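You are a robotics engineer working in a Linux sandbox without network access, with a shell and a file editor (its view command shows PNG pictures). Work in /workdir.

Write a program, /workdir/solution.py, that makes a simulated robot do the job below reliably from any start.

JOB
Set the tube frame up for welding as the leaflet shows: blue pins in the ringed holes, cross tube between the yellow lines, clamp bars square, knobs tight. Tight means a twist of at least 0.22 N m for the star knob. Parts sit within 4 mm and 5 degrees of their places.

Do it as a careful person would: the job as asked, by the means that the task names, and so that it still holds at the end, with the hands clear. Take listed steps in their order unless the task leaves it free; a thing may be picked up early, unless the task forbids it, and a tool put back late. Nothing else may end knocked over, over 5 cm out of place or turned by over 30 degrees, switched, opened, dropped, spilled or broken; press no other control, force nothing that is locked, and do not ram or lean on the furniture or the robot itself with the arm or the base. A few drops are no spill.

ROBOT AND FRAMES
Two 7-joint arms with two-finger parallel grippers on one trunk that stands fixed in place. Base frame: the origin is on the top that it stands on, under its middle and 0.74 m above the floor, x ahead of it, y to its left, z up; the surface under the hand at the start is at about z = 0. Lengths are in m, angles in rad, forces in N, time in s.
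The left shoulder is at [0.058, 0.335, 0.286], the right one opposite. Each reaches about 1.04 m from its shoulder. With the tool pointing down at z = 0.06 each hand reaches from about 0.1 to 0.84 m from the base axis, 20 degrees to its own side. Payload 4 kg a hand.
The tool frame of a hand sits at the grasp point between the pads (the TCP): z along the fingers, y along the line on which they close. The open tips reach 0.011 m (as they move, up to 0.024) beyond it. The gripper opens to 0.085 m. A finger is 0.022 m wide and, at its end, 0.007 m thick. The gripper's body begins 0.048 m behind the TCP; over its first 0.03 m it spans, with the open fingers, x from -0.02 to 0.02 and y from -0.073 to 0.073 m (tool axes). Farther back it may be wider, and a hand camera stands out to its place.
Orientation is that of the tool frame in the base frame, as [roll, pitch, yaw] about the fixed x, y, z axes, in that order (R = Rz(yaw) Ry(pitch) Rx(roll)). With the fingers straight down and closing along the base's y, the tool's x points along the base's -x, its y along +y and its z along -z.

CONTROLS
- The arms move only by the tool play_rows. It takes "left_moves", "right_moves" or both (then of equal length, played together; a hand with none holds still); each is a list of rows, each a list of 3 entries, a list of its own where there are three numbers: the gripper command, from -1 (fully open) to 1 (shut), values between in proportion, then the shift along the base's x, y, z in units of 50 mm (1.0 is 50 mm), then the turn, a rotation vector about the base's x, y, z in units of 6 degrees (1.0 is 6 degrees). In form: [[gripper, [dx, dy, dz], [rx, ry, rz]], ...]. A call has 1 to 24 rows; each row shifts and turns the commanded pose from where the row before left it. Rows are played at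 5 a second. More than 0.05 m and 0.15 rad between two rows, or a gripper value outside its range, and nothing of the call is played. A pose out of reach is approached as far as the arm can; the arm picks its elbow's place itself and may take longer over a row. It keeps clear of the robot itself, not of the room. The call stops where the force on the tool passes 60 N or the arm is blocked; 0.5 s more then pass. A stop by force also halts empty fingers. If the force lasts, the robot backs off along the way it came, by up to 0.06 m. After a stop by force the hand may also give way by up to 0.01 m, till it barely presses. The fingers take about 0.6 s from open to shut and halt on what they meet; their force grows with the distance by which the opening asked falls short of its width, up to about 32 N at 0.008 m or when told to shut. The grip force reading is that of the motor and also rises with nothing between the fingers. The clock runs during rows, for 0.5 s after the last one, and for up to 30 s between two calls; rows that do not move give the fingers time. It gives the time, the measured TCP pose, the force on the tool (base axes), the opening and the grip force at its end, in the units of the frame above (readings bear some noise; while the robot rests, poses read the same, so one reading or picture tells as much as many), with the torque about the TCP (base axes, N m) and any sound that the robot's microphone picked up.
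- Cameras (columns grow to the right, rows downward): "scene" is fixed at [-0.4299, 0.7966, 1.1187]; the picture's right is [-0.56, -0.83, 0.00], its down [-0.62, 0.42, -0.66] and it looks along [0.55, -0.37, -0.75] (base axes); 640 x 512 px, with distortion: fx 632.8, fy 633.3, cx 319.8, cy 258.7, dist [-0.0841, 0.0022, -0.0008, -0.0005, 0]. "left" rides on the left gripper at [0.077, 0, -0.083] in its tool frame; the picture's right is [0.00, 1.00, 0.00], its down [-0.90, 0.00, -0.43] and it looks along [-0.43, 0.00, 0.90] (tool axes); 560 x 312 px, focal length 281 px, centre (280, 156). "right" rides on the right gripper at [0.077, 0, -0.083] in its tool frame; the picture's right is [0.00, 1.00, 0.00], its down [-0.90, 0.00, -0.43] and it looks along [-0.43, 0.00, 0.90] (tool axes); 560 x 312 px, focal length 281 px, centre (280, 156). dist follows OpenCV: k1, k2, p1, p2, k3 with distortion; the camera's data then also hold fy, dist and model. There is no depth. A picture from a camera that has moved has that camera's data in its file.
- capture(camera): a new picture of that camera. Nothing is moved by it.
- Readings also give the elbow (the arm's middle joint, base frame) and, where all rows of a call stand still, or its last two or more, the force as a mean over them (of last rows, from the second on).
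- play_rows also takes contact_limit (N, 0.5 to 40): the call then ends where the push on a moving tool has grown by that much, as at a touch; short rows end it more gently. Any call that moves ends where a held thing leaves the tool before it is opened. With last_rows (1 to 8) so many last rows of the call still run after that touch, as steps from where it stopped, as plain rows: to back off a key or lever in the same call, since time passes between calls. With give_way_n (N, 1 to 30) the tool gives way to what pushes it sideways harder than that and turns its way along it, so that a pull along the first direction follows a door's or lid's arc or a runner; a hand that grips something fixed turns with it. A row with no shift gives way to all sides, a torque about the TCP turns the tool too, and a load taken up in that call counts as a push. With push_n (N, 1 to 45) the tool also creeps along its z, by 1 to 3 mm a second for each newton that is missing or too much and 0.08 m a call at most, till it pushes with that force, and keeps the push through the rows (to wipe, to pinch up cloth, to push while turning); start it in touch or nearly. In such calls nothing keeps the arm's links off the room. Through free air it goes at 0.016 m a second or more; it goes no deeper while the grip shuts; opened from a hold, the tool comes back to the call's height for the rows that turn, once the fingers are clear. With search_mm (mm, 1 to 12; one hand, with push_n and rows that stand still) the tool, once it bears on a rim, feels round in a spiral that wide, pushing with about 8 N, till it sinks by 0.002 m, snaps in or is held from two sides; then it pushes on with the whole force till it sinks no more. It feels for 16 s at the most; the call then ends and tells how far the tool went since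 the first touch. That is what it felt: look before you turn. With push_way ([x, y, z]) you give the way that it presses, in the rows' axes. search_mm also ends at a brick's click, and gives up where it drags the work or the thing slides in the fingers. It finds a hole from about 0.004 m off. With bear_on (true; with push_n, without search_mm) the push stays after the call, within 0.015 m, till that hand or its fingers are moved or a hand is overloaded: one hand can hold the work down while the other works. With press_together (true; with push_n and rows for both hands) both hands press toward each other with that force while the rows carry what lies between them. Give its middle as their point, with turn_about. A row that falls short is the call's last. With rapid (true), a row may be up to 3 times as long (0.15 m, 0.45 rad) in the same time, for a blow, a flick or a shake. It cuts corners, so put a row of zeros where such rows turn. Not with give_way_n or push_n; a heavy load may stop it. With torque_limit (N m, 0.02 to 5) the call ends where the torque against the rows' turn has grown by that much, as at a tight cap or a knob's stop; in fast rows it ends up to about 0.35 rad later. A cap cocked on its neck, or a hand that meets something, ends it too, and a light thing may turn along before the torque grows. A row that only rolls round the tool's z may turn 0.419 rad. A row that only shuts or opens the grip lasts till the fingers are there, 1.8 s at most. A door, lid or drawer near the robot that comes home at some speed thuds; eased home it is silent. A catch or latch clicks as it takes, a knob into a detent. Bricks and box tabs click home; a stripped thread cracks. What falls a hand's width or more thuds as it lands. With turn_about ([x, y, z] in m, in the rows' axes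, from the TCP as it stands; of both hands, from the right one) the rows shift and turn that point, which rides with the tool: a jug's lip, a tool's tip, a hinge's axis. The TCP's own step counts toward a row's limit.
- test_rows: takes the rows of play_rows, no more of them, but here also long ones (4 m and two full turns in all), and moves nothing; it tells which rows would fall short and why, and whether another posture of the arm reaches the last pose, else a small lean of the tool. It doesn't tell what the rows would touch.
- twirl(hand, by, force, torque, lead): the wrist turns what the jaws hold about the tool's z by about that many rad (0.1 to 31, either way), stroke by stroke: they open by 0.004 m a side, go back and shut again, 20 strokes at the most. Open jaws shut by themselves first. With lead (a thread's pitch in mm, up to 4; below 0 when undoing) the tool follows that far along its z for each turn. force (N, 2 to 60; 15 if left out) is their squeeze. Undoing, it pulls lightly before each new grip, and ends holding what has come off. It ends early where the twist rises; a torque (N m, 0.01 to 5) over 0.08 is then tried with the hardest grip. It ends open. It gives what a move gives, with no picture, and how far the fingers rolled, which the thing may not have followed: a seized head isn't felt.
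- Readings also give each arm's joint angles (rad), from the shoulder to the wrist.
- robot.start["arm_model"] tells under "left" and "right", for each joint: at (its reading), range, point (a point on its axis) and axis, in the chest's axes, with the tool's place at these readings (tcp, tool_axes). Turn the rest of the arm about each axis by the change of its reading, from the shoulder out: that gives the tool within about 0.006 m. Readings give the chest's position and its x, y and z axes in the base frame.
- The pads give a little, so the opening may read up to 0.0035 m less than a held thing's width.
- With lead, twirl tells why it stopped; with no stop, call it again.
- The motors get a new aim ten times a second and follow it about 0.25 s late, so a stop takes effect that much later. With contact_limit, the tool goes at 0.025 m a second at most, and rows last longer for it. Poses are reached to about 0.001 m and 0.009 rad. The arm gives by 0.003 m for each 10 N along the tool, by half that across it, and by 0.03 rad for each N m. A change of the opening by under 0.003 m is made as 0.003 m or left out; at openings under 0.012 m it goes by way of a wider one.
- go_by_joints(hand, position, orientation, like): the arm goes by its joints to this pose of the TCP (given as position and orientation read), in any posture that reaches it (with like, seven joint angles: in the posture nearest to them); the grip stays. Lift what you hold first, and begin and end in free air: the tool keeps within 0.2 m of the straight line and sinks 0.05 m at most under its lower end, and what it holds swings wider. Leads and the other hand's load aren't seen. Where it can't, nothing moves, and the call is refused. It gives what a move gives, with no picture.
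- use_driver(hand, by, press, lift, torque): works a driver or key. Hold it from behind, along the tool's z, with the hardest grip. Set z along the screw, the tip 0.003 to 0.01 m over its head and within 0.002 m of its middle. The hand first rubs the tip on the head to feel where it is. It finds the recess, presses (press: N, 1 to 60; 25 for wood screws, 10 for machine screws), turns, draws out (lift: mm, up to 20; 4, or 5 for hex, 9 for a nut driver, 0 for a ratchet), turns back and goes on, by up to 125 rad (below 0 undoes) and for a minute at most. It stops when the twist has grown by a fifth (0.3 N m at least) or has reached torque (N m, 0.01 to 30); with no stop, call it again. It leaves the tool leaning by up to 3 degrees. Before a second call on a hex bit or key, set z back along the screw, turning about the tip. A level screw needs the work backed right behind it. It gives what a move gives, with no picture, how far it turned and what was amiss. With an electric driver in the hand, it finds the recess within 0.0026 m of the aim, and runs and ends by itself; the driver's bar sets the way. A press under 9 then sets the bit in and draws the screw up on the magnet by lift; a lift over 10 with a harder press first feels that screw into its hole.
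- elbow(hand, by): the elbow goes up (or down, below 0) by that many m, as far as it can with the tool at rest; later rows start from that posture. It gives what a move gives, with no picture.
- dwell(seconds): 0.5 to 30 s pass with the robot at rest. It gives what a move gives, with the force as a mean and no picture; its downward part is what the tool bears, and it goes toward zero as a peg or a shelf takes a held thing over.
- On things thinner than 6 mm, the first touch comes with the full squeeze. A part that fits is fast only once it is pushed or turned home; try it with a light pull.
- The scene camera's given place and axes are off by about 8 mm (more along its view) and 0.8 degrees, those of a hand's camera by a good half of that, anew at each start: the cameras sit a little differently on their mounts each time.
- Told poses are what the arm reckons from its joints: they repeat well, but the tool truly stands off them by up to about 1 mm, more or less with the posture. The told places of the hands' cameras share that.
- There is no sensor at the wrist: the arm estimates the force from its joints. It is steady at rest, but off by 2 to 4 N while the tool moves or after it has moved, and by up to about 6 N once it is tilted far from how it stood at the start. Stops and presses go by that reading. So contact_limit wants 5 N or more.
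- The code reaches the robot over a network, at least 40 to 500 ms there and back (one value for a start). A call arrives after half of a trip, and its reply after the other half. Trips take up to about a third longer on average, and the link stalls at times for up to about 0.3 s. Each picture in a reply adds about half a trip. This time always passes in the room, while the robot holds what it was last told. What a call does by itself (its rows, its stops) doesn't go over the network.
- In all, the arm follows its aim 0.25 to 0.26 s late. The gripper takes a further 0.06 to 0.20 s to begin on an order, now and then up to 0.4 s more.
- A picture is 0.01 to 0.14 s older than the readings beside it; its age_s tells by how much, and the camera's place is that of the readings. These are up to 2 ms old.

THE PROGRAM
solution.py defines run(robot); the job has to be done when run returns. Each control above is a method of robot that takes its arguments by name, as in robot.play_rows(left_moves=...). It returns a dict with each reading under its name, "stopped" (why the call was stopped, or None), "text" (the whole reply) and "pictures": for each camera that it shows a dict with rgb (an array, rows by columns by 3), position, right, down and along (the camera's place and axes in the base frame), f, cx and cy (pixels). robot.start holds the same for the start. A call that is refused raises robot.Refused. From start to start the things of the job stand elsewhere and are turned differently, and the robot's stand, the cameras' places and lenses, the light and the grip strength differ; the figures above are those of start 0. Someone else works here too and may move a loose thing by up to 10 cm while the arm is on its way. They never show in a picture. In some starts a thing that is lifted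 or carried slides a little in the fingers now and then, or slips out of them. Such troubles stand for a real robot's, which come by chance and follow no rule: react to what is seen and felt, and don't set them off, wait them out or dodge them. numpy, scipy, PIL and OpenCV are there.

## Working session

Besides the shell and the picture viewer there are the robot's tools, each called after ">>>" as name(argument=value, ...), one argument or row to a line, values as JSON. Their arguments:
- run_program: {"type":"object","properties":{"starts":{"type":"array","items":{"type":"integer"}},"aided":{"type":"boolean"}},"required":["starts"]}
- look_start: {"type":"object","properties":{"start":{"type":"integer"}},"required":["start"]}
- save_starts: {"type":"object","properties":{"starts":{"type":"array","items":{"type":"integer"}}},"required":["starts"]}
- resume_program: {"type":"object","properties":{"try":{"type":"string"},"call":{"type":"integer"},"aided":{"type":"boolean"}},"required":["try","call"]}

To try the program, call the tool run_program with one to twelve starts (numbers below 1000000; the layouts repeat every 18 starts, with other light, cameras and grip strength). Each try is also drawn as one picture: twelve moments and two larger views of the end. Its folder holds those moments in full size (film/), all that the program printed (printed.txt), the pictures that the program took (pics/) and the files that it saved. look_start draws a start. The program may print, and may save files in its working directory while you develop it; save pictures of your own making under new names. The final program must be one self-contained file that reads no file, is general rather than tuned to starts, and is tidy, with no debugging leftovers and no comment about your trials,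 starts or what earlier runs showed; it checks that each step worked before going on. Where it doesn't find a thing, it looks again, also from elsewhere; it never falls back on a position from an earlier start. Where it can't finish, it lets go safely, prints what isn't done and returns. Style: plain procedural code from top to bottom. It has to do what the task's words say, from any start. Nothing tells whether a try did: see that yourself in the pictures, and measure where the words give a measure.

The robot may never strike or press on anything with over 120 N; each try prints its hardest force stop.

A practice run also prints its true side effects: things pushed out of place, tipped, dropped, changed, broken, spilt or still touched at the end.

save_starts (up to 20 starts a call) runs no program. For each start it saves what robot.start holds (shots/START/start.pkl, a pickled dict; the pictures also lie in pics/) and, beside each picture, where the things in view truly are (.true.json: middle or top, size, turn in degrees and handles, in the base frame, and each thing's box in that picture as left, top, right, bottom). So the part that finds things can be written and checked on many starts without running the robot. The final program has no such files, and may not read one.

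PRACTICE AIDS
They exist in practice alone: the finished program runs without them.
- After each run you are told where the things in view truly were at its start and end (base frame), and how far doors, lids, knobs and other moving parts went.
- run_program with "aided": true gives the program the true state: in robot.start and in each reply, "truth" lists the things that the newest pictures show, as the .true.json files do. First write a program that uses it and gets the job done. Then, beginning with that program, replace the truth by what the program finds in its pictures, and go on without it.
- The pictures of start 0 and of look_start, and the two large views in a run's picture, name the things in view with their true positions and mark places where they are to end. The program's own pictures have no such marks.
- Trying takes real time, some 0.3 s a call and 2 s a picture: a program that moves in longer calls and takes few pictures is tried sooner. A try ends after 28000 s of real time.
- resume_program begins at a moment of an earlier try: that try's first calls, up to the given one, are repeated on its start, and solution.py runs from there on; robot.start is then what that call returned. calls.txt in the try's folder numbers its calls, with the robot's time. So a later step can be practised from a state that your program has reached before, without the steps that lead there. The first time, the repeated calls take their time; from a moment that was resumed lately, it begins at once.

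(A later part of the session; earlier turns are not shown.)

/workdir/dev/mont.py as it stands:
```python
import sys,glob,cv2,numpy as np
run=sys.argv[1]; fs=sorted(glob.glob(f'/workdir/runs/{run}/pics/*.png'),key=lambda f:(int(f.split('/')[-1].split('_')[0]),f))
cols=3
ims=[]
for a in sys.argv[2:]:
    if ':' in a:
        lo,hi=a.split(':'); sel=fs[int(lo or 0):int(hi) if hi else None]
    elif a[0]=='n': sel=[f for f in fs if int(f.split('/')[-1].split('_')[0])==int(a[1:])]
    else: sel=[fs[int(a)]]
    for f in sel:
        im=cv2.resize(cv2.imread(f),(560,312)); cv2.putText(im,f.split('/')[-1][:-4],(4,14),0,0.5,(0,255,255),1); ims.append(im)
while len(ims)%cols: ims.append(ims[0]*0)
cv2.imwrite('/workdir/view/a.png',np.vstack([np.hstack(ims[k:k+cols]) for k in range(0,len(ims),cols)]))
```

>>> run_program(
  starts=[74,75,76,77,78,79,80,81,82,83],
  aided=true,
)

```text
start 74: the program ran to its end; ended at 1760 s after 896 calls; force stops 0; side effects: none; picture: runs/025_start74/film.png
truly, at the start (base frame, m): stop pin middle [0.189, 0.032, 0.025], turned -135.0 degrees; stop pin middle [0.148, -0.009, 0.025], turned -135.0 degrees; stop pin middle [0.107, -0.05, 0.025], turned -135.0 degrees; stop pin middle [0.232, -0.01, 0.025], turned -135.0 degrees; stop pin middle [0.191, -0.051, 0.025], turned -135.0 degrees; stop pin middle [0.15, -0.092, 0.025], turned -135.0 degrees; long mitred tube middle [0.747, 0.398, 0.01], turned -54.0 degrees; short mitred tube middle [0.664, 0.272, 0.01], turned -149.0 degrees; clamp bar middle [0.082, -0.159, 0.005], turned -146.0 degrees; long mitred tube middle [0.896, 0.379, 0.01], turned -33.0 degrees; short mitred tube middle [0.702, 0.216, 0.01], turned -152.0 degrees; clamp bar middle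 [-0.06, -0.107, 0.005], turned -143.0 degrees; cross tube middle [0.787, 0.115, 0.01], turned -165.0 degrees; star knob middle [0.254, -0.12, 0.012], turned -143.0 degrees; star knob middle [0.205, -0.236, 0.012], turned -112.0 degrees; leaflet middle [0.554, -0.072, 0.133], turned -149.0 degrees
truly, at the end (base frame, m): stop pin middle [0.434, 0.28, 0.039], turned -78.0 degrees; stop pin middle [0.269, 0.166, 0.039], turned -101.0 degrees; stop pin middle [0.285, 0.056, 0.039], turned -122.0 degrees; stop pin middle [0.548, 0.115, 0.039], turned -100.0 degrees; stop pin middle [0.532, 0.226, 0.039], turned -77.0 degrees; stop pin middle [0.383, 0.002, 0.039], turned -101.0 degrees; long mitred tube middle [0.453, 0.077, 0.046], turned 35.0 degrees; short mitred tube middle [0.513, 0.213, 0.046], turned 124.0 degrees; clamp bar middle [0.47, 0.183, 0.061], turned -145.0 degrees; long mitred tube middle [0.364, 0.205, 0.046], turned -145.0 degrees; short mitred tube middle [0.304, 0.068, 0.046], turned -55.0 degrees; clamp bar middle [0.347, 0.098, 0.061], turned -145.0 degrees; cross tube middle [0.408, 0.141, 0.046], turned -55.0 degrees; star knob middle [0.469, 0.185, 0.078], turned 118.0 degrees; star knob middle [0.345, 0.098, 0.078], turned -149.0 degrees; welding rod pack middle [0.261, -0.386, 0.025], turned -143.0 degrees

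start 75: the program ran to its end; ended at 731 s after 567 calls; force stops 0; side effects: none; picture: runs/025_start75/film.png
truly, at the start (base frame, m): stop pin middle [0.391, -0.075, 0.025], turned -62.0 degrees; stop pin middle [0.418, -0.127, 0.025], turned -62.0 degrees; stop pin middle [0.445, -0.178, 0.025], turned -62.0 degrees; stop pin middle [0.444, -0.047, 0.025], turned -62.0 degrees; stop pin middle [0.471, -0.098, 0.025], turned -62.0 degrees; stop pin middle [0.498, -0.15, 0.025], turned -62.0 degrees; long mitred tube middle [0.235, 0.642, 0.01], turned 26.0 degrees; short mitred tube middle [0.329, 0.491, 0.01], turned -72.0 degrees; clamp bar middle [0.386, -0.259, 0.005], turned -82.0 degrees; long mitred tube middle [0.272, 0.735, 0.01], turned -171.0 degrees; short mitred tube middle [0.382, 0.494, 0.01], turned -81.0 degrees; clamp bar middle [0.522, -0.329, 0.005], turned -62.0 degrees; cross tube middle [0.43, 0.515, 0.01], turned -75.0 degrees; star knob middle [0.598, -0.007, 0.012], turned -112.0 degrees; star knob middle [0.592, -0.18, 0.012], turned 158.0 degrees; welding wire pack middle [0.556, 0.736, 0.025], turned -88.0 degrees
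truly, at the end (base frame, m): stop pin middle [0.316, 0.332, 0.039], turned -9.0 degrees; stop pin middle [0.422, 0.295, 0.039], turned -8.0 degrees; stop pin middle [0.354, 0.034, 0.039], turned 168.0 degrees; stop pin middle [0.448, 0.096, 0.039], turned -55.0 degrees; stop pin middle [0.248, 0.071, 0.039], turned -27.0 degrees; stop pin middle [0.223, 0.27, 0.039], turned -4.0 degrees; long mitred tube middle [0.258, 0.172, 0.046], turned -83.0 degrees; short mitred tube middle [0.319, 0.31, 0.046], turned 7.0 degrees; clamp bar middle [0.386, -0.259, 0.005], turned -82.0 degrees; long mitred tube middle [0.413, 0.192, 0.046], turned 97.0 degrees; short mitred tube middle [0.352, 0.056, 0.046], turned 7.0 degrees; clamp bar middle [0.522, -0.329, 0.005], turned -62.0 degrees; cross tube middle [0.335, 0.183, 0.046], turned -173.0 degrees; star knob middle [0.598, -0.007, 0.012], turned -112.0 degrees; beech pin block middle [0.444, -0.112, 0.011], turned -62.0 degrees; leaflet middle [0.625, 0.279, 0.133], turned -84.0 degrees

start 76: the program ran to its end; ended at 2245 s after 1040 calls; force stops 1, the hardest at 66 N; side effects: none; picture: runs/025_start76/film.png
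truly, at the start (base frame, m): stop pin middle [0.201, -0.069, 0.025], turned -164.0 degrees; stop pin middle [0.145, -0.086, 0.025], turned -164.0 degrees; stop pin middle [0.089, -0.102, 0.025], turned -164.0 degrees; stop pin middle [0.217, -0.127, 0.025], turned -164.0 degrees; stop pin middle [0.162, -0.143, 0.025], turned -164.0 degrees; stop pin middle [0.106, -0.159, 0.025], turned -164.0 degrees; long mitred tube middle [0.742, 0.316, 0.01], turned -56.0 degrees; short mitred tube middle [0.631, 0.274, 0.01], turned -167.0 degrees; clamp bar middle [0.001, -0.147, 0.005], turned -154.0 degrees; long mitred tube middle [0.806, 0.387, 0.01], turned 144.0 degrees; short mitred tube middle [0.649, 0.188, 0.01], turned -139.0 degrees; clamp bar middle [-0.08, -0.172, 0.005], turned -129.0 degrees; cross tube middle [0.707, 0.148, 0.01], turned -146.0 degrees; star knob middle [0.344, -0.199, 0.012], turned -120.0 degrees; star knob middle [0.187, -0.28, 0.012], turned -161.0 degrees; leaflet middle [0.583, -0.082, 0.133], turned -148.0 degrees
truly, at the end (base frame, m): stop pin middle [0.498, 0.08, 0.039], turned -131.0 degrees; stop pin middle [0.39, 0.249, 0.039], turned -109.0 degrees; stop pin middle [0.233, 0.029, 0.039], turned -132.0 degrees; stop pin middle [0.486, 0.191, 0.039], turned -109.0 degrees; stop pin middle [0.221, 0.142, 0.039], turned -110.0 degrees; long mitred tube middle [0.403, 0.046, 0.046], turned 33.0 degrees; short mitred tube middle [0.467, 0.18, 0.046], turned 122.0 degrees; clamp bar middle [0.297, 0.07, 0.061], turned -147.0 degrees; long mitred tube middle [0.317, 0.176, 0.046], turned -147.0 degrees; short mitred tube middle [0.252, 0.042, 0.046], turned -57.0 degrees; clamp bar middle [0.423, 0.152, 0.061], turned -147.0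 degrees; cross tube middle [0.359, 0.113, 0.046], turned -57.0 degrees; star knob middle [0.422, 0.15, 0.078], turned -90.0 degrees; star knob middle [0.296, 0.069, 0.078], turned -97.0 degrees; welding rod pack middle [0.194, -0.41, 0.025], turned -145.0 degrees

start 77: the program ran to its end; ended at 1860 s after 1088 calls; force stops 0; side effects: none; picture: runs/025_start77/film.png
truly, at the start (base frame, m): stop pin middle [0.284, -0.126, 0.025], turned -116.0 degrees; stop pin middle [0.259, -0.178, 0.025], turned -116.0 degrees; stop pin middle [0.234, -0.231, 0.025], turned -116.0 degrees; stop pin middle [0.338, -0.152, 0.025], turned -116.0 degrees; stop pin middle [0.313, -0.205, 0.025], turned -116.0 degrees; stop pin middle [0.288, -0.257, 0.025], turned -116.0 degrees; long mitred tube middle [0.602, 0.482, 0.01], turned -29.0 degrees; short mitred tube middle [0.512, 0.393, 0.01], turned -118.0 degrees; clamp bar middle [0.117, -0.25, 0.005], turned -120.0 degrees; long mitred tube middle [0.638, 0.54, 0.01], turned -28.0 degrees; short mitred tube middle [0.598, 0.336, 0.01], turned -111.0 degrees; clamp bar middle [0.103, -0.164, 0.005], turned -107.0 degrees; cross tube middle [0.641, 0.285, 0.01], turned -123.0 degrees; star knob middle [0.488, -0.183, 0.012], turned -148.0 degrees; star knob middle [0.348, -0.311, 0.012], turned -116.0 degrees; beech pin block middle [0.286, -0.192, 0.011], turned -116.0 degrees
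truly, at the end (base frame, m): stop pin middle [0.407, -0.011, 0.039], turned -105.0 degrees; stop pin middle [0.447, 0.255, 0.039], turned -58.0 degrees; stop pin middle [0.335, 0.262, 0.039], turned -57.0 degrees; stop pin middle [0.509, 0.161, 0.039], turned -85.0 degrees; stop pin middle [0.234, 0.09, 0.039], turned -102.0 degrees; stop pin middle [0.295, -0.004, 0.039], turned -102.0 degrees; long mitred tube middle [0.436, 0.087, 0.046], turned 61.0 degrees; short mitred tube middle [0.434, 0.237, 0.046], turned 150.0 degrees; clamp bar middle [0.332, 0.061, 0.061], turned -120.0 degrees; long mitred tube middle [0.304, 0.164, 0.046], turned -121.0 degrees; short mitred tube middle [0.306, 0.016, 0.046], turned -30.0 degrees; clamp bar middle [0.409, 0.191, 0.061], turned -119.0 degrees; cross tube middle [0.369, 0.125, 0.046], turned 148.0 degrees; star knob middle [0.334, 0.061, 0.078], turned 4.0 degrees; star knob middle [0.409, 0.189, 0.078], turned -86.0 degrees; welding rod pack middle [0.459, -0.414, 0.025], turned -119.0 degrees

start 78: the program ran to its end; ended at 1540 s after 963 calls; force stops 0; side effects: none; picture: runs/025_start78/film.png
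truly, at the start (base frame, m): stop pin middle [0.152, -0.048, 0.025], turned -136.0 degrees; stop pin middle [0.11, -0.089, 0.025], turned -136.0 degrees; stop pin middle [0.068, -0.129, 0.025], turned -136.0 degrees; stop pin middle [0.194, -0.092, 0.025], turned -136.0 degrees; stop pin middle [0.152, -0.132, 0.025], turned -136.0 degrees; stop pin middle [0.11, -0.172, 0.025], turned -136.0 degrees; long mitred tube middle [0.569, 0.463, 0.01], turned -46.0 degrees; short mitred tube middle [0.548, 0.282, 0.01], turned -158.0 degrees; clamp bar middle [-0.025, -0.161, 0.005], turned -120.0 degrees; long mitred tube middle [0.72, 0.428, 0.01], turned -56.0 degrees; short mitred tube middle [0.628, 0.265, 0.01], turned -136.0 degrees; clamp bar middle [-0.117, -0.189, 0.005], turned -149.0 degrees; cross tube middle [0.639, 0.206, 0.01], turned -148.0 degrees; star knob middle [0.245, -0.204, 0.012], turned -103.0 degrees; star knob middle [0.191, -0.329, 0.012], turned -112.0 degrees; leaflet middle [0.578, -0.09, 0.133], turned -137.0 degrees
truly, at the end (base frame, m): stop pin middle [0.328, 0.236, 0.039], turned -71.0 degrees; stop pin middle [0.219, -0.011, 0.039], turned 124.0 degrees; stop pin middle [0.185, 0.096, 0.039], turned -147.0 degrees; stop pin middle [0.469, 0.092, 0.039], turned -99.0 degrees; stop pin middle [0.434, 0.199, 0.039], turned -70.0 degrees; stop pin middle [0.325, -0.048, 0.039], turned -114.0 degrees; long mitred tube middle [0.381, 0.038, 0.046], turned 44.0 degrees; short mitred tube middle [0.235, 0.005, 0.046], turned -46.0 degrees; clamp bar middle [-0.025, -0.161, 0.005], turned -120.0 degrees; long mitred tube middle [0.272, 0.15, 0.046], turned -136.0 degrees; short mitred tube middle [0.418, 0.183, 0.046], turned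 134.0 degrees; clamp bar middle [-0.117, -0.189, 0.005], turned -149.0 degrees; cross tube middle [0.327, 0.094, 0.046], turned 134.0 degrees; star knob middle [0.245, -0.204, 0.012], turned -103.0 degrees; star knob middle [0.191, -0.329, 0.012], turned -112.0 degrees; beech pin block middle [0.131, -0.11, 0.011], turned -136.0 degrees

start 79: the program ran to its end; ended at 1088 s after 805 calls; force stops 0; side effects: none; picture: runs/025_start79/film.png
truly, at the start (base frame, m): stop pin middle [0.17, -0.058, 0.025], turned -131.0 degrees; stop pin middle [0.132, -0.102, 0.025], turned -131.0 degrees; stop pin middle [0.094, -0.146, 0.025], turned -131.0 degrees; stop pin middle [0.216, -0.098, 0.025], turned -131.0 degrees; stop pin middle [0.178, -0.142, 0.025], turned -131.0 degrees; stop pin middle [0.14, -0.185, 0.025], turned -131.0 degrees; long mitred tube middle [0.663, 0.402, 0.01], turned -50.0 degrees; short mitred tube middle [0.562, 0.318, 0.01], turned -165.0 degrees; clamp bar middle [0.02, -0.189, 0.005], turned -132.0 degrees; long mitred tube middle [0.749, 0.425, 0.01], turned -58.0 degrees; short mitred tube middle [0.607, 0.232, 0.01], turned -149.0 degrees; clamp bar middle [-0.074, -0.229, 0.005], turned -167.0 degrees; cross tube middle [0.688, 0.202, 0.01], turned -153.0 degrees; star knob middle [0.298, -0.262, 0.012], turned -132.0 degrees; star knob middle [0.196, -0.313, 0.012], turned -149.0 degrees; leaflet middle [0.524, -0.111, 0.133], turned -133.0 degrees
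truly, at the end (base frame, m): stop pin middle [0.321, -0.023, 0.039], turned -96.0 degrees; stop pin middle [0.443, 0.217, 0.039], turned -68.0 degrees; stop pin middle [0.217, 0.019, 0.039], turned 119.0 degrees; stop pin middle [0.34, 0.26, 0.039], turned -60.0 degrees; stop pin middle [0.189, 0.128, 0.039], turned 165.0 degrees; long mitred tube middle [0.381, 0.06, 0.046], turned 41.0 degrees; short mitred tube middle [0.426, 0.203, 0.046], turned 131.0 degrees; clamp bar middle [0.02, -0.189, 0.005], turned -132.0 degrees; long mitred tube middle [0.278, 0.177, 0.046], turned 41.0 degrees; short mitred tube middle [0.233, 0.035, 0.046], turned 132.0 degrees; clamp bar middle [-0.074, -0.229, 0.005], turned -167.0 degrees; cross tube middle [0.33, 0.119, 0.046], turned -48.0 degrees; star knob middle [0.298, -0.262, 0.012], turned -132.0 degrees; star knob middle [0.196, -0.313, 0.012], turned -149.0 degrees; leaflet middle [0.526, -0.114, 0.133], turned -134.0 degrees; beech pin block middle [0.155, -0.121, 0.011], turned -131.0 degrees

start 80: the program ran to its end; ended at 2218 s after 1131 calls; force stops 0; side effects: none; picture: runs/025_start80/film.png
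truly, at the start (base frame, m): stop pin middle [0.206, -0.024, 0.025], turned -143.0 degrees; stop pin middle [0.159, -0.058, 0.025], turned -143.0 degrees; stop pin middle [0.113, -0.093, 0.025], turned -143.0 degrees; stop pin middle [0.242, -0.072, 0.025], turned -143.0 degrees; stop pin middle [0.195, -0.107, 0.025], turned -143.0 degrees; stop pin middle [0.149, -0.141, 0.025], turned -143.0 degrees; long mitred tube middle [0.666, 0.439, 0.01], turned -40.0 degrees; short mitred tube middle [0.548, 0.379, 0.01], turned 65.0 degrees; clamp bar middle [0.048, -0.173, 0.005], turned -135.0 degrees; long mitred tube middle [0.751, 0.445, 0.01], turned -37.0 degrees; short mitred tube middle [0.62, 0.309, 0.01], turned -109.0 degrees; clamp bar middle [-0.053, -0.201, 0.005], turned -134.0 degrees; cross tube middle [0.727, 0.232, 0.01], turned -167.0 degrees; star knob middle [0.264, -0.16, 0.012], turned -139.0 degrees; star knob middle [0.403, -0.229, 0.012], turned -142.0 degrees; leaflet middle [0.595, -0.057, 0.133], turned -135.0 degrees
truly, at the end (base frame, m): stop pin middle [0.387, -0.008, 0.039], turned -120.0 degrees; stop pin middle [0.369, 0.274, 0.039], turned -75.0 degrees; stop pin middle [0.279, 0.021, 0.039], turned -118.0 degrees; stop pin middle [0.478, 0.246, 0.039], turned -96.0 degrees; stop pin middle [0.52, 0.141, 0.039], turned -97.0 degrees; stop pin middle [0.236, 0.125, 0.039], turned -142.0 degrees; long mitred tube middle [0.437, 0.081, 0.046], turned 48.0 degrees; short mitred tube middle [0.293, 0.039, 0.046], turned -41.0 degrees; clamp bar middle [0.328, 0.078, 0.061], turned -132.0 degrees; long mitred tube middle [0.319, 0.185, 0.046], turned -132.0 degrees; short mitred tube middle [0.462, 0.23, 0.046], turned -41.0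 degrees; clamp bar middle [0.429, 0.189, 0.061], turned 49.0 degrees; cross tube middle [0.378, 0.133, 0.046], turned 139.0 degrees; star knob middle [0.427, 0.188, 0.078], turned -111.0 degrees; star knob middle [0.328, 0.075, 0.078], turned -70.0 degrees; welding rod pack middle [0.36, -0.414, 0.025], turned -130.0 degrees

start 81: the program ran to its end; ended at 3204 s after 1945 calls; force stops 0; side effects: none; picture: runs/025_start81/film.png
truly, at the start (base frame, m): stop pin middle [0.362, -0.144, 0.025], turned -100.0 degrees; stop pin middle [0.352, -0.201, 0.025], turned -100.0 degrees; stop pin middle [0.342, -0.258, 0.025], turned -100.0 degrees; stop pin middle [0.421, -0.155, 0.025], turned -100.0 degrees; stop pin middle [0.411, -0.212, 0.025], turned -100.0 degrees; stop pin middle [0.401, -0.269, 0.025], turned -100.0 degrees; long mitred tube middle [0.458, 0.52, 0.01], turned -5.0 degrees; short mitred tube middle [0.429, 0.396, 0.01], turned -85.0 degrees; clamp bar middle [0.197, -0.216, 0.005], turned -100.0 degrees; long mitred tube middle [0.294, 0.62, 0.01], turned -22.0 degrees; short mitred tube middle [0.497, 0.379, 0.01], turned -95.0 degrees; clamp bar middle [0.215, -0.358, 0.005], turned -127.0 degrees; cross tube middle [0.627, 0.373, 0.01], turned -67.0 degrees; star knob middle [0.486, -0.152, 0.012], turned -177.0 degrees; star knob middle [0.54, -0.327, 0.012], turned -157.0 degrees; leaflet middle [0.667, 0.071, 0.133], turned -94.0 degrees
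truly, at the end (base frame, m): stop pin middle [0.476, -0.145, 0.012], turned -36.0 degrees; stop pin middle [0.448, 0.0, 0.039], turned -82.0 degrees; long mitred tube middle [0.458, 0.52, 0.01], turned -5.0 degrees; clamp bar middle [0.197, -0.216, 0.005], turned -100.0 degrees; long mitred tube middle [0.294, 0.62, 0.01], turned -22.0 degrees; clamp bar middle [0.215, -0.358, 0.005], turned -127.0 degrees; star knob middle [0.501, -0.177, 0.014], turned -124.0 degrees; star knob middle [0.54, -0.327, 0.012], turned -157.0 degrees; oilstone case middle [0.295, -0.61, 0.023], turned -99.0 degrees; welding wire pack middle [0.688, 0.602, 0.025], turned -100.0 degrees

start 82: the program ran to its end; ended at 2161 s after 1321 calls; force stops 1, the hardest at 66 N; side effects: none; picture: runs/025_start82/film.png
truly, at the start (base frame, m): stop pin middle [0.351, -0.19, 0.025], turned -108.0 degrees; stop pin middle [0.333, -0.245, 0.025], turned -108.0 degrees; stop pin middle [0.315, -0.301, 0.025], turned -108.0 degrees; stop pin middle [0.408, -0.209, 0.025], turned -108.0 degrees; stop pin middle [0.39, -0.264, 0.025], turned -108.0 degrees; stop pin middle [0.372, -0.319, 0.025], turned -108.0 degrees; long mitred tube middle [0.47, 0.44, 0.01], turned -11.0 degrees; short mitred tube middle [0.391, 0.312, 0.01], turned -81.0 degrees; clamp bar middle [0.329, -0.407, 0.005], turned -89.0 degrees; long mitred tube middle [0.507, 0.511, 0.01], turned -6.0 degrees; short mitred tube middle [0.505, 0.304, 0.01], turned -102.0 degrees; clamp bar middle [0.33, -0.479, 0.005], turned -104.0 degrees; cross tube middle [0.634, 0.281, 0.01], turned -79.0 degrees; star knob middle [0.524, -0.297, 0.012], turned -93.0 degrees; star knob middle [0.49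, -0.385, 0.012], turned -107.0 degrees; leaflet middle [0.656, -0.029, 0.133], turned -101.0 degrees
truly, at the end (base frame, m): stop pin middle [0.412, 0.175, 0.039], turned -74.0 degrees; stop pin middle [0.303, 0.148, 0.039], turned -52.0 degrees; stop pin middle [0.499, 0.104, 0.039], turned -75.0 degrees; stop pin middle [0.455, -0.091, 0.039], turned -97.0 degrees; stop pin middle [0.346, -0.118, 0.039], turned -75.0 degrees; long mitred tube middle [0.303, 0.046, 0.046], turned -103.0 degrees; short mitred tube middle [0.408, 0.153, 0.046], turned 168.0 degrees; clamp bar middle [0.363, -0.045, 0.061], turned -103.0 degrees; long mitred tube middle [0.455, 0.012, 0.046], turned 77.0 degrees; short mitred tube middle [0.352, -0.096, 0.046], turned -12.0 degrees; clamp bar middle [0.396, 0.102, 0.061], turned -103.0 degrees; cross tube middle [0.38, 0.029, 0.046], turned 167.0 degrees; star knob middle [0.394, 0.102, 0.078], turned 155.0 degrees; star knob middle [0.147, 0.201, 0.02], turned -173.0 degrees; oilstone case middle [0.218, -0.673, 0.023], turned -107.0 degrees

start 83: the program ran to its end; ended at 1294 s after 956 calls; force stops 0; side effects: none; picture: runs/025_start83/film.png
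truly, at the start (base frame, m): stop pin middle [0.385, -0.074, 0.025], turned -79.0 degrees; stop pin middle [0.396, -0.131, 0.025], turned -79.0 degrees; stop pin middle [0.407, -0.188, 0.025], turned -79.0 degrees; stop pin middle [0.444, -0.063, 0.025], turned -79.0 degrees; stop pin middle [0.455, -0.12, 0.025], turned -79.0 degrees; stop pin middle [0.466, -0.176, 0.025], turned -79.0 degrees; long mitred tube middle [0.439, 0.596, 0.01], turned 8.0 degrees; short mitred tube middle [0.309, 0.454, 0.01], turned 120.0 degrees; clamp bar middle [0.289, -0.285, 0.005], turned -95.0 degrees; long mitred tube middle [0.263, 0.636, 0.01], turned -169.0 degrees; short mitred tube middle [0.401, 0.464, 0.01], turned -92.0 degrees; clamp bar middle [0.468, -0.343, 0.005], turned -71.0 degrees; cross tube middle [0.455, 0.48, 0.01], turned -85.0 degrees; star knob middle [0.578, -0.072, 0.012], turned -82.0 degrees; star knob middle [0.608, -0.155, 0.012], turned -111.0 degrees; beech pin block middle [0.426, -0.125, 0.011], turned -79.0 degrees
truly, at the end (base frame, m): stop pin middle [0.36, 0.004, 0.039], turned -162.0 degrees; stop pin middle [0.324, 0.303, 0.039], turned -38.0 degrees; stop pin middle [0.43, 0.265, 0.039], turned -27.0 degrees; stop pin middle [0.254, 0.043, 0.039], turned 15.0 degrees; stop pin middle [0.454, 0.066, 0.039], turned -72.0 degrees; stop pin middle [0.23, 0.241, 0.039], turned -27.0 degrees; long mitred tube middle [0.419, 0.163, 0.046], turned 97.0 degrees; short mitred tube middle [0.358, 0.027, 0.046], turned 7.0 degrees; clamp bar middle [0.289, -0.285, 0.005], turned -95.0 degrees; long mitred tube middle [0.264, 0.145, 0.046], turned 97.0 degrees; short mitred tube middle [0.325, 0.28, 0.046], turned -173.0 degrees; cross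 tube middle [0.343, 0.154, 0.046], turned -173.0 degrees; star knob middle [0.578, -0.072, 0.012], turned -82.0 degrees; star knob middle [0.608, -0.155, 0.012], turned -111.0 degrees; leaflet middle [0.628, 0.237, 0.133], turned -87.0 degrees; beech pin block middle [0.425, -0.126, 0.011], turned -78.0 degrees
```

```bash
cd /workdir && for s in 81 82; do d=runs/025_start$s; echo "== $s $(grep END $d/printed.txt)"; grep -h "Trouble\|Traceback\|Error\|SystemExit\|search\|examine\|BAD\|unwind\|DETOUR\|fish\|odd\|REFUSED\|DROP\|NOWAY" $d/printed.txt | sed 's/ pick \[.*\] play/ play/' | cut -c1-150 | uniq | head -34; done; grep -B8 -A3 "66 N" runs/025_start76/printed.txt | cut -c1-250 | head -30
```

```text
== 81 [1946 3204s p438] END cpu 170
DROP mode A
[94 144s p22] DROP pin at [0.4017 0.176  0.1143] yaw 98.5 up 1.000 q0.00 s0.00 | err [-0.4  2.   0.3] mm tilt 0 yaw -69.0
Trouble: the pin slipped out of the left hand.
[98 149s p22] search pin
[105 158s p24] examine pin at [0.3793 0.1564 0.0527] yaw 104.9 up 0.959 q0.72 s1.00 | err [-2.2 -9.8 -4. ] mm tilt 90 yaw -16.0
[211 325s p37] DROP pin at [ 0.4245 -0.1876  0.106 ] yaw -33.2 up 1.000 q0.00 s0.00 | err [-0.5  0.4  0. ] mm tilt 0 yaw -88.0
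Trouble: the pin slipped out of the right hand.
[215 330s p37] search pin
[221 337s p39] examine pin at [ 0.4836 -0.2078  0.0236] yaw 72.1 up 0.976 q0.85 s1.00 | err [-9.9  6.6  2.8] mm tilt 90 yaw -119.0
[276 434s p47] DROP pin at [ 0.4322 -0.0551  0.1137] yaw -166.2 up 1.000 q0.00 s0.00 | err [-0.8 -0.2 -0.3] mm tilt 0 yaw -86.0
Trouble: the pin slipped out of the right hand.
[280 440s p47] search pin
[337 521s p64] examine pin at [ 0.7526 -0.508   0.049 ] yaw 180.0 up -1.000 q0.75 s1.00 | err [ 260.6 -289.    44. ] mm tilt 90 yaw -118.0
[345 534s p66] examine pin at [ 0.7234 -0.3389  0.0483] yaw -101.4 up -0.117 q0.73 s1.00 | err [ 229.9 -127.7   36.2] mm tilt 90 yaw -118.0
[574 931s p110] search pin
[625 1005s p126] examine pin at [ 0.6259 -0.6628  0.0505] yaw -43.2 up 0.000 q0.73 s0.89 | err [ 144.1 -512.4   38.5] mm tilt 90 yaw -36.0
[635 1023s p128] examine pin at [ 0.6689 -0.6014  0.0345] yaw -19.1 up 0.000 q0.81 s0.95 | err [ 185.4 -453.8   22.5] mm tilt 90 yaw -36.0
[645 1036s p130] examine pin at [ 0.6914 -0.7124  0.0125] yaw -12.5 up 0.000 q0.84 s0.51 | err [ 207.6 -565.6    0.5] mm tilt 90 yaw -36.0
Trouble: no pin was found.
[813 1337s p166] search pin
[871 1418s p184] examine pin at [ 0.7767 -0.512   0.049 ] yaw 180.0 up -1.000 q0.72 s1.00 | err [ 300.7 -367.    45. ] mm tilt 90 yaw -36.0
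[877 1430s p186] examine pin at [ 0.7682 -0.5289  0.0505] yaw 79.1 up -0.000 q0.72 s0.87 | err [ 293.7 -376.    38.5] mm tilt 90 yaw -36.0
[884 1442s p188] examine pin at [ 0.7095 -0.5829  0.0345] yaw 80.1 up -0.000 q0.77 s0.66 | err [ 234.9 -430.1   22.5] mm tilt 90 yaw -36.0
Trouble: no pin was found.
[1039 1710s p223] search pin
[1099 1795s p241] examine pin at [ 0.7768 -0.5105  0.049 ] yaw 180.0 up -1.000 q0.70 s1.00 | err [ 300.8 -365.5   45. ] mm tilt 90 yaw -36.0
[1105 1806s p243] examine pin at [ 0.6979 -0.571   0.0505] yaw -114.5 up 0.000 q0.78 s0.59 | err [ 225.3 -418.7   38.5] mm tilt 90 yaw -36.0
[1114 1823s p245] examine pin at [ 0.7105 -0.584   0.0345] yaw 89.2 up -0.000 q0.77 s0.67 | err [ 234.6 -431.    22.5] mm tilt 90 yaw -36.0
Trouble: no pin was found.
[1287 2123s p281] search pin
[1347 2207s p299] examine pin at [ 0.6278 -0.6632  0.0505] yaw -56.0 up 0.000 q0.73 s0.87 | err [ 147.3 -511.6   38.5] mm tilt 90 yaw -36.0
[1357 2225s p301] examine pin at [ 0.6709 -0.5955  0.0285] yaw 72.3 up 0.000 q0.69 s0.92 | err [ 192.4 -458.1   16.5] mm tilt 90 yaw -36.0
[1367 2238s p303] examine pin at [ 0.7645 -0.6616  0.0125] yaw 70.8 up 0.000 q0.74 s0.75 | err [ 285.8 -524.1    0.5] mm tilt 90 yaw -36.0
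[1375 2250s p305] examine pin at [ 0.6882 -0.7098  0.0125] yaw -11.4 up 0.000 q0.81 s0.51 | err [ 204.4 -563.2    0.5] mm tilt 90 yaw -36.0
== 82 [1321 2161s p239] END cpu 111
DROP mode B
[407 590s p60] DROP clamp bar at [ 0.4224 -0.1042  0.1149] yaw 166.6 up 1.000 q0.00 s0.00 | err [ 0.4 -0.2 -0.1] mm tilt 0 yaw -103.0
Trouble: the clamp bar slipped out of the right hand.
[411 595s p60] search clamp bar
[418 604s p62] examine clamp bar at [ 0.4105 -0.066   0.0578] yaw 176.8 up 0.971 q0.88 s0.99 | err [ 0.5 -0.  -0.2] mm tilt 11 yaw -93.0
Trouble: the fingers met something beside the clamp bar.
[466 662s p73] examine clamp bar at [ 0.3289 -0.4075  0.005 ] yaw 1.0 up 1.000 q0.98 s1.00 | err [56.9 26.5 -0. ] mm tilt 0 yaw -89.0
[519 735s p81] DROP knob at [ 0.5032 -0.2444  0.0915] yaw 57.3 up 1.000 q0.00 s0.00 | err [ 0.2  0.6 -0.5] mm tilt 1 yaw -87.0
Trouble: the knob slipped out of the right hand.
[523 740s p81] search knob
[530 749s p83] odd None 2
[530 749s p83] odd None 0
[579 999s p89] DROP knob at [ 0.469  -0.2128  0.1121] yaw -14.4 up 1.000 q0.00 s0.00 | err [-0.   1.2  0.1] mm tilt 0 yaw -86.0
Trouble: the knob slipped out of the right hand.
[583 1004s p89] search knob
[592 1013s p92] odd None 2
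[592 1013s p92] odd None 0
[617 1054s p99] examine knob at [ 0.6025 -0.2507  0.0142] yaw 7.5 up 0.976 q0.71 s0.79 | err [ 3.5  2.3 -0.8] mm tilt 54 yaw 95.0
[633 1086s p102] NOWAY
[633 1086s p102] fish knob [ 0.6021 -0.2495  0.0164] 0.008
[633 1086s p102] MOVE knob [0.075 0.   ] right cost 1.87 play 0.008 DETOUR cpu 8.4
[657 1150s p102] search knob
[671 1172s p106] examine knob at [0.1807 0.1783 0.0196] yaw -159.8 up 0.000 q1.00 s1.00 | err [ 1.7  0.3 -0.4] mm tilt 90 yaw -160.0
[689 1206s p112]   check BAD [1.2 0.8 0.  0. ] pin at [ 0.2582 -0.0481  0.047 ] yaw -103.9 up 1.000 q0.00 s0.85 | err [-0.8 -1.1 -0. ] mm tilt 0 yaw -
[696 1215s p114]   check BAD [1.2 0.3 0.  0. ] pin at [ 0.3456 -0.1195  0.047 ] yaw -101.2 up 1.000 q0.00 s0.78 | err [-0.4 -1.5 -0. ] mm tilt 0 yaw -
[702 1220s p116]   check BAD [1.6 0.7 0.  1.8] clamp bar at [ 0.3638 -0.0462  0.061 ] yaw -13.1 up 1.000 q0.38 s1.00 | err [ 2.8 -2.2  0. ] mm tilt 0 
[702 1220s p116] examine pin at [ 0.2582 -0.0481  0.047 ] yaw -103.9 up 1.000 q0.00 s0.85 | err [-0.8 -1.1 -0. ] mm tilt 0 yaw -120.0
[708 1225s p118] examine pin at [ 0.3456 -0.1195  0.047 ] yaw -101.2 up 1.000 q0.00 s0.78 | err [-0.4 -1.5 -0. ] mm tilt 0 yaw -75.0
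[714 1231s p120] examine clamp bar at [ 0.3638 -0.0462  0.061 ] yaw -13.1 up 1.000 q0.38 s1.00 | err [ 2.8 -2.2  0. ] mm tilt 0 yaw -103.0
[720 1236s p122] search pin
Trouble: the right hand was stopped: stopped in row 18 (right hand): the force on the tool passed its limit at 66 N (the readings are from after the s
[868 1467s p155] search pin
[924 1540s p172] examine pin at [ 0.6489 -0.6521  0.0428] yaw -145.9 up 0.605 q0.73 s0.71 | err [ 199.2 -557.5   -1. ] mm tilt 0 yaw -97.0
[934 1557s p174] examine pin at [ 0.5963 -0.7664  0.0345] yaw -107.2 up 0.000 q0.69 s1.00 | err [ 143.6 -667.8   -4.5] mm tilt 0 yaw -97.0
[513 915s p75] DROP clamp bar at [-0.0193 -0.1151  0.1647] yaw -24.2 up 0.921 q0.00 s0.00 | err [ 0.7 -0.1 -0.3] mm tilt 23 yaw -114.0
Trouble: the clamp bar slipped out of the right hand.
[515 918s p75] recover right [ 0.0555 -0.13    0.1699 -0.5906 -0.     -0.0036] 0.0
[517 921s p75] search clamp bar
[529 941s p77] MOVE clamp bar [0.075 0.   ] left cost 1.29 pick [ 0.0388 -0.1257  0.0277  2.9134  0.55   -0.    ] put [0.3312 0.0172 0.0837 2.1413 0.55   0.    ] play 0.016 direct cpu 0.1
[535 957s p77]   plainly right [-0.091, -0.052, 0.176, 2.423, 0.017, 0.77, -1.377]
[544 976s p78]   again clamp bar at [-0.0214 -0.1121  0.005 ] yaw -12.8 up 1.000 q0.93 s1.00 sure | err [ 1.6 -0.1  0. ] mm tilt 0 yaw -103.0
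[551 986s p78]   picked gap 0.0279 held [-0.0421  0.      0.0523]
[555 994s p78]    stop play_rows stopped in row 3 (left hand): the force on the tool passed its limit at 66 N (the readings are from after the stop); the commanded pose is now the mea
Trouble: the left hand was stopped: stopped in row 3 (left hand): the force on the tool passed its limit at 66 N (the readings are from after the stop); the commanded pose is now the measured one.
[555 996s p78] recover left [0.3475 0.0185 0.1748 2.1516 0.533  0.0106] 0.0441
[560 1003s p79]   in hand [0. 0. 0.] turn [0. 0. 0.] NOT SEEN clamp bar at [-0.0204 -0.1111  0.0734] yaw 167.2 up 1.000 q0.00 s0.00 | err [-11.4   2.9  22.4] mm tilt 29 yaw -103.0
[568 1015s p79]   lowered [ 0.5  0.4  8.6 -7.  -7.   3. ] [1.5, 1.4, 2.1]
--
[757 1352s p108]   check OK [ 0.   1.2  0.  10.6] cross tube at [0.3611 0.1117 0.046 ] yaw -56.7 up 1.000 q0.68 s0.70 sure | err [ 2.1 -1.3  0. ] mm tilt 0 yaw -57.0
[764 1360s p110]   check OK [ 0.3  1.2  0.1 13.1] clamp bar at [0.4244 0.152  0.0611] yaw -56.6 up 1.000 q0.64 s0.92 sure | err [ 1.4 -0.   0.1] mm tilt 0 yaw -147.0
[768 1366s p111]   check OK [2.  0.5 0.  1.8] clamp bar at [0.2985 0.0691 0.061 ] yaw -57.2 up 1.000 q0.67 s0.91 sure | err [ 1.5 -0.9 -0. ] mm tilt 0 yaw -147.0
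[768 1366s p111] MOVE knob [-0.075  0.   ] left cost 0.80 pick [ 0.3416 -0.1969  0.0289 -0.2217  0.      0.    ] put [ 0.4195  0.1491  0.0949  0.5705 -0.      0.    ] play 0.016 direct cpu 0.5
[772 1373s p112]   again knob at [ 0.346  -0.1975  0.012 ] yaw 24.1 up 1.000 q1.00 s1.00 sure | err [ 2.   1.5 -0. ] mm tilt 0 yaw -120.0
[780 1385s p112]   picked gap 0.0433 held [-0.0054  0.      0.0174]
[784 1393s p113]   in hand [ 1.5 -0.   0. ] turn [ 0.  0. -0.]  knob at [0.4234 0.1517 0.1473] yaw -147.6 up 1.000 q0.00 s0.00 | err [-0.6  1.7 -0.7] mm tilt 1 yaw -76.0
[789 1401s p113]   lowered [-1.  -0.2 -1.5 -4.7  2.2 -0.7] [-3.0, -2.1, 2.5]
[790 1401s p113]    text twirl stops so far: 1, the hardest at 66 N fingers rolled: 14.312 strokes: 6
[791 1464s p113]    text twirl stops so far: 1, the hardest at 66 N fingers rolled: 12.566 strokes: 5
[792 1525s p113]    stop twirl the twist at the wrist rose to the torque asked for
[792 1525s p113]    text twirl stops so far: 1, the hardest at 66 N fingers rolled: 10.996 strokes: 6 stopped: the twist at the wrist rose to the torque asked for
[792 1594s p113]   screwed [ 0.4239  0.1514  0.0953  1.3786  0.009  -0.0126]
[795 1597s p114]   check OK [0.2 0.4 0.  0. ] knob at [0.4229 0.1517 0.078 ] yaw -159.7 up 1.000 q1.00 s0.63 sure | err [ 0.9  1.7 -0. ] mm tilt 0 yaw -90.0
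[795 1597s p114] MOVE knob [0.075 0.   ] right cost 6.78 pick [ 0.2632  0.267   0.0366 -1.7913 -0.1808  0.0313] put [ 0.154   0.2164  0.0379 -2.5711  0.445  -0.    ] play 0.016 DETOUR cpu 6.7
--
```

```bash
cd /workdir && ls runs/025_start82/pics | grep png | awk -F_ '$1>=660 && $1<=730' | tr '\n' ' '; ls runs/025_start82/pics | grep -c png; awk '/^\[671 /,/^\[720 /' runs/025_start82/printed.txt | cut -c1-170; grep -B6 -A3 "66 N" runs/025_start82/printed.txt | cut -c1-200 | head -12; ls runs/025_start81/pics | grep png | awk -F_ '$1>=276 && $1<=600' | tr '\n' ' '
```

```text
665_right.png 669_right.png 672_right.png 675_right.png 678_right.png 685_left.png 692_left.png 720_right.png 724_right.png 728_right.png 242
[671 1172s p106] examine knob at [0.1807 0.1783 0.0196] yaw -159.8 up 0.000 q1.00 s1.00 | err [ 1.7  0.3 -0.4] mm tilt 90 yaw -160.0
[677 1192s p108]    -> knob at [0.1805 0.1783 0.0196] yaw -159.9 up 0.000 q0.99 s1.00 sure | err [ 1.5  0.3 -0.4] mm tilt 90 yaw -160.0
[677 1192s p108] review
[689 1206s p112]   check BAD [1.2 0.8 0.  0. ] pin at [ 0.2582 -0.0481  0.047 ] yaw -103.9 up 1.000 q0.00 s0.85 | err [-0.8 -1.1 -0. ] mm tilt 0 yaw -120.0
[696 1215s p114]   check BAD [1.2 0.3 0.  0. ] pin at [ 0.3456 -0.1195  0.047 ] yaw -101.2 up 1.000 q0.00 s0.78 | err [-0.4 -1.5 -0. ] mm tilt 0 yaw -75.0
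[696 1215s p114]   check OK [ 0.   0.7  0.  14.9] cross tube at [0.3794 0.0285 0.046 ] yaw -12.1 up 1.000 q0.64 s0.68 sure | err [-0.6 -0.5  0. ] mm tilt 0 yaw 167.0
[702 1220s p116]   check BAD [1.6 0.7 0.  1.8] clamp bar at [ 0.3638 -0.0462  0.061 ] yaw -13.1 up 1.000 q0.38 s1.00 | err [ 2.8 -2.2  0. ] mm tilt 0 yaw -103.0
[702 1220s p116] examine pin at [ 0.2582 -0.0481  0.047 ] yaw -103.9 up 1.000 q0.00 s0.85 | err [-0.8 -1.1 -0. ] mm tilt 0 yaw -120.0
[708 1225s p118]    -> pin at [ 0.3456 -0.1195  0.047 ] yaw -101.2 up 1.000 q0.00 s0.78 | err [-0.4 -1.5 -0. ] mm tilt 0 yaw -75.0
[708 1225s p118] examine pin at [ 0.3456 -0.1195  0.047 ] yaw -101.2 up 1.000 q0.00 s0.78 | err [-0.4 -1.5 -0. ] mm tilt 0 yaw -75.0
[714 1231s p120] examine clamp bar at [ 0.3638 -0.0462  0.061 ] yaw -13.1 up 1.000 q0.38 s1.00 | err [ 2.8 -2.2  0. ] mm tilt 0 yaw -103.0
[720 1236s p122] search pin
[708 1225s p118] examine pin at [ 0.3456 -0.1195  0.047 ] yaw -101.2 up 1.000 q0.00 s0.78 | err [-0.4 -1.5 -0. ] mm tilt 0 yaw -75.0
[714 1231s p120] examine clamp bar at [ 0.3638 -0.0462  0.061 ] yaw -13.1 up 1.000 q0.38 s1.00 | err [ 2.8 -2.2  0. ] mm tilt 0 yaw -103.0
[720 1236s p122] search pin
[763 1295s p134]   plainly right [-0.178, -0.005, 0.967, 2.075, -0.148, 1.215, 2.382]
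[775 1312s p137]   plainly right [-0.908, 0.243, -0.077, 1.791, -0.171, 1.201, 2.084]
[785 1327s p139]   plainly right [-2.164, -0.101, 0.127, 2.464, -0.234, 0.857, 2.058]
[867 1461s p155]    stop play_rows stopped in row 18 (right hand): the force on the tool passed its limit at 66 N (the readings are from after the stop); the commanded pose is now the m
Trouble: the right hand was stopped: stopped in row 18 (right hand): the force on the tool passed its limit at 66 N (the readings are from after the stop); the commanded pose is now the measured one.
[867 1466s p155] recover right [ 0.1036 -0.1939  0.2074 -0.0176 -0.451  -0.0596] 0.0457
[868 1467s p155] search pin
[906 1518s p166]   plainly right [0.241, 0.087, 0.127, 1.627, 0.113, 1.588, -2.47]
279_right.png 289_right.png 299_right.png 306_right.png 323_right.png 326_right.png 330_right.png 333_right.png 336_right.png 340_right.png 343_right.png 347_right.png 350_right.png 353_right.png 356_right.png 361_right.png 364_right.png 368_right.png 371_right.png 375_right.png 380_right.png 383_right.png 389_right.png 392_right.png 397_right.png 400_right.png 404_right.png 410_right.png 413_right.png 417_right.png 423_right.png 433_right.png 441_right.png 444_right.png 447_right.png 452_right.png 455_right.png 458_right.png 462_right.png 465_right.png 470_right.png 476_right.png 482_left.png 486_left.png 490_left.png 495_left.png 501_left.png 504_left.png 510_left.png 516_left.png 521_left.png 524_left.png 527_left.png 536_left.png 539_left.png 543_left.png 550_left.png 557_left.png 563_left.png 566_left.png 569_left.png 577_left.png 589_left.png 596_left.png 
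```

```bash
cd /workdir && python dev/mont.py 025_start82 n672 n678 n685 n692 n720 n724; cp view/a.png view/b.png; python dev/mont.py 025_start81 n279 n289 n299; python - <<'EOF'
import cv2,numpy as np
cv2.imwrite('/workdir/view/a.png',np.vstack([cv2.imread('/workdir/view/b.png'),cv2.imread('/workdir/view/a.png')]))
EOF
grep -c . runs/025_start82/calls.txt; grep capture runs/025_start82/calls.txt | awk '$2>1190 && $2<1240' | tr '\n' ';'
```

```text
1321
677 1191.6 s capture;680 1195.3 s capture;683 1199.5 s capture;686 1202.3 s capture;689 1206.5 s capture;693 1210.0 s capture;696 1215.1 s capture;699 1217.7 s capture;702 1220.3 s capture;705 1222.9 s capture;708 1225.4 s capture;711 1228.9 s capture;714 1231.5 s capture;717 1234.0 s capture;720 1236.6 s capture;723 1239.4 s capture;
```

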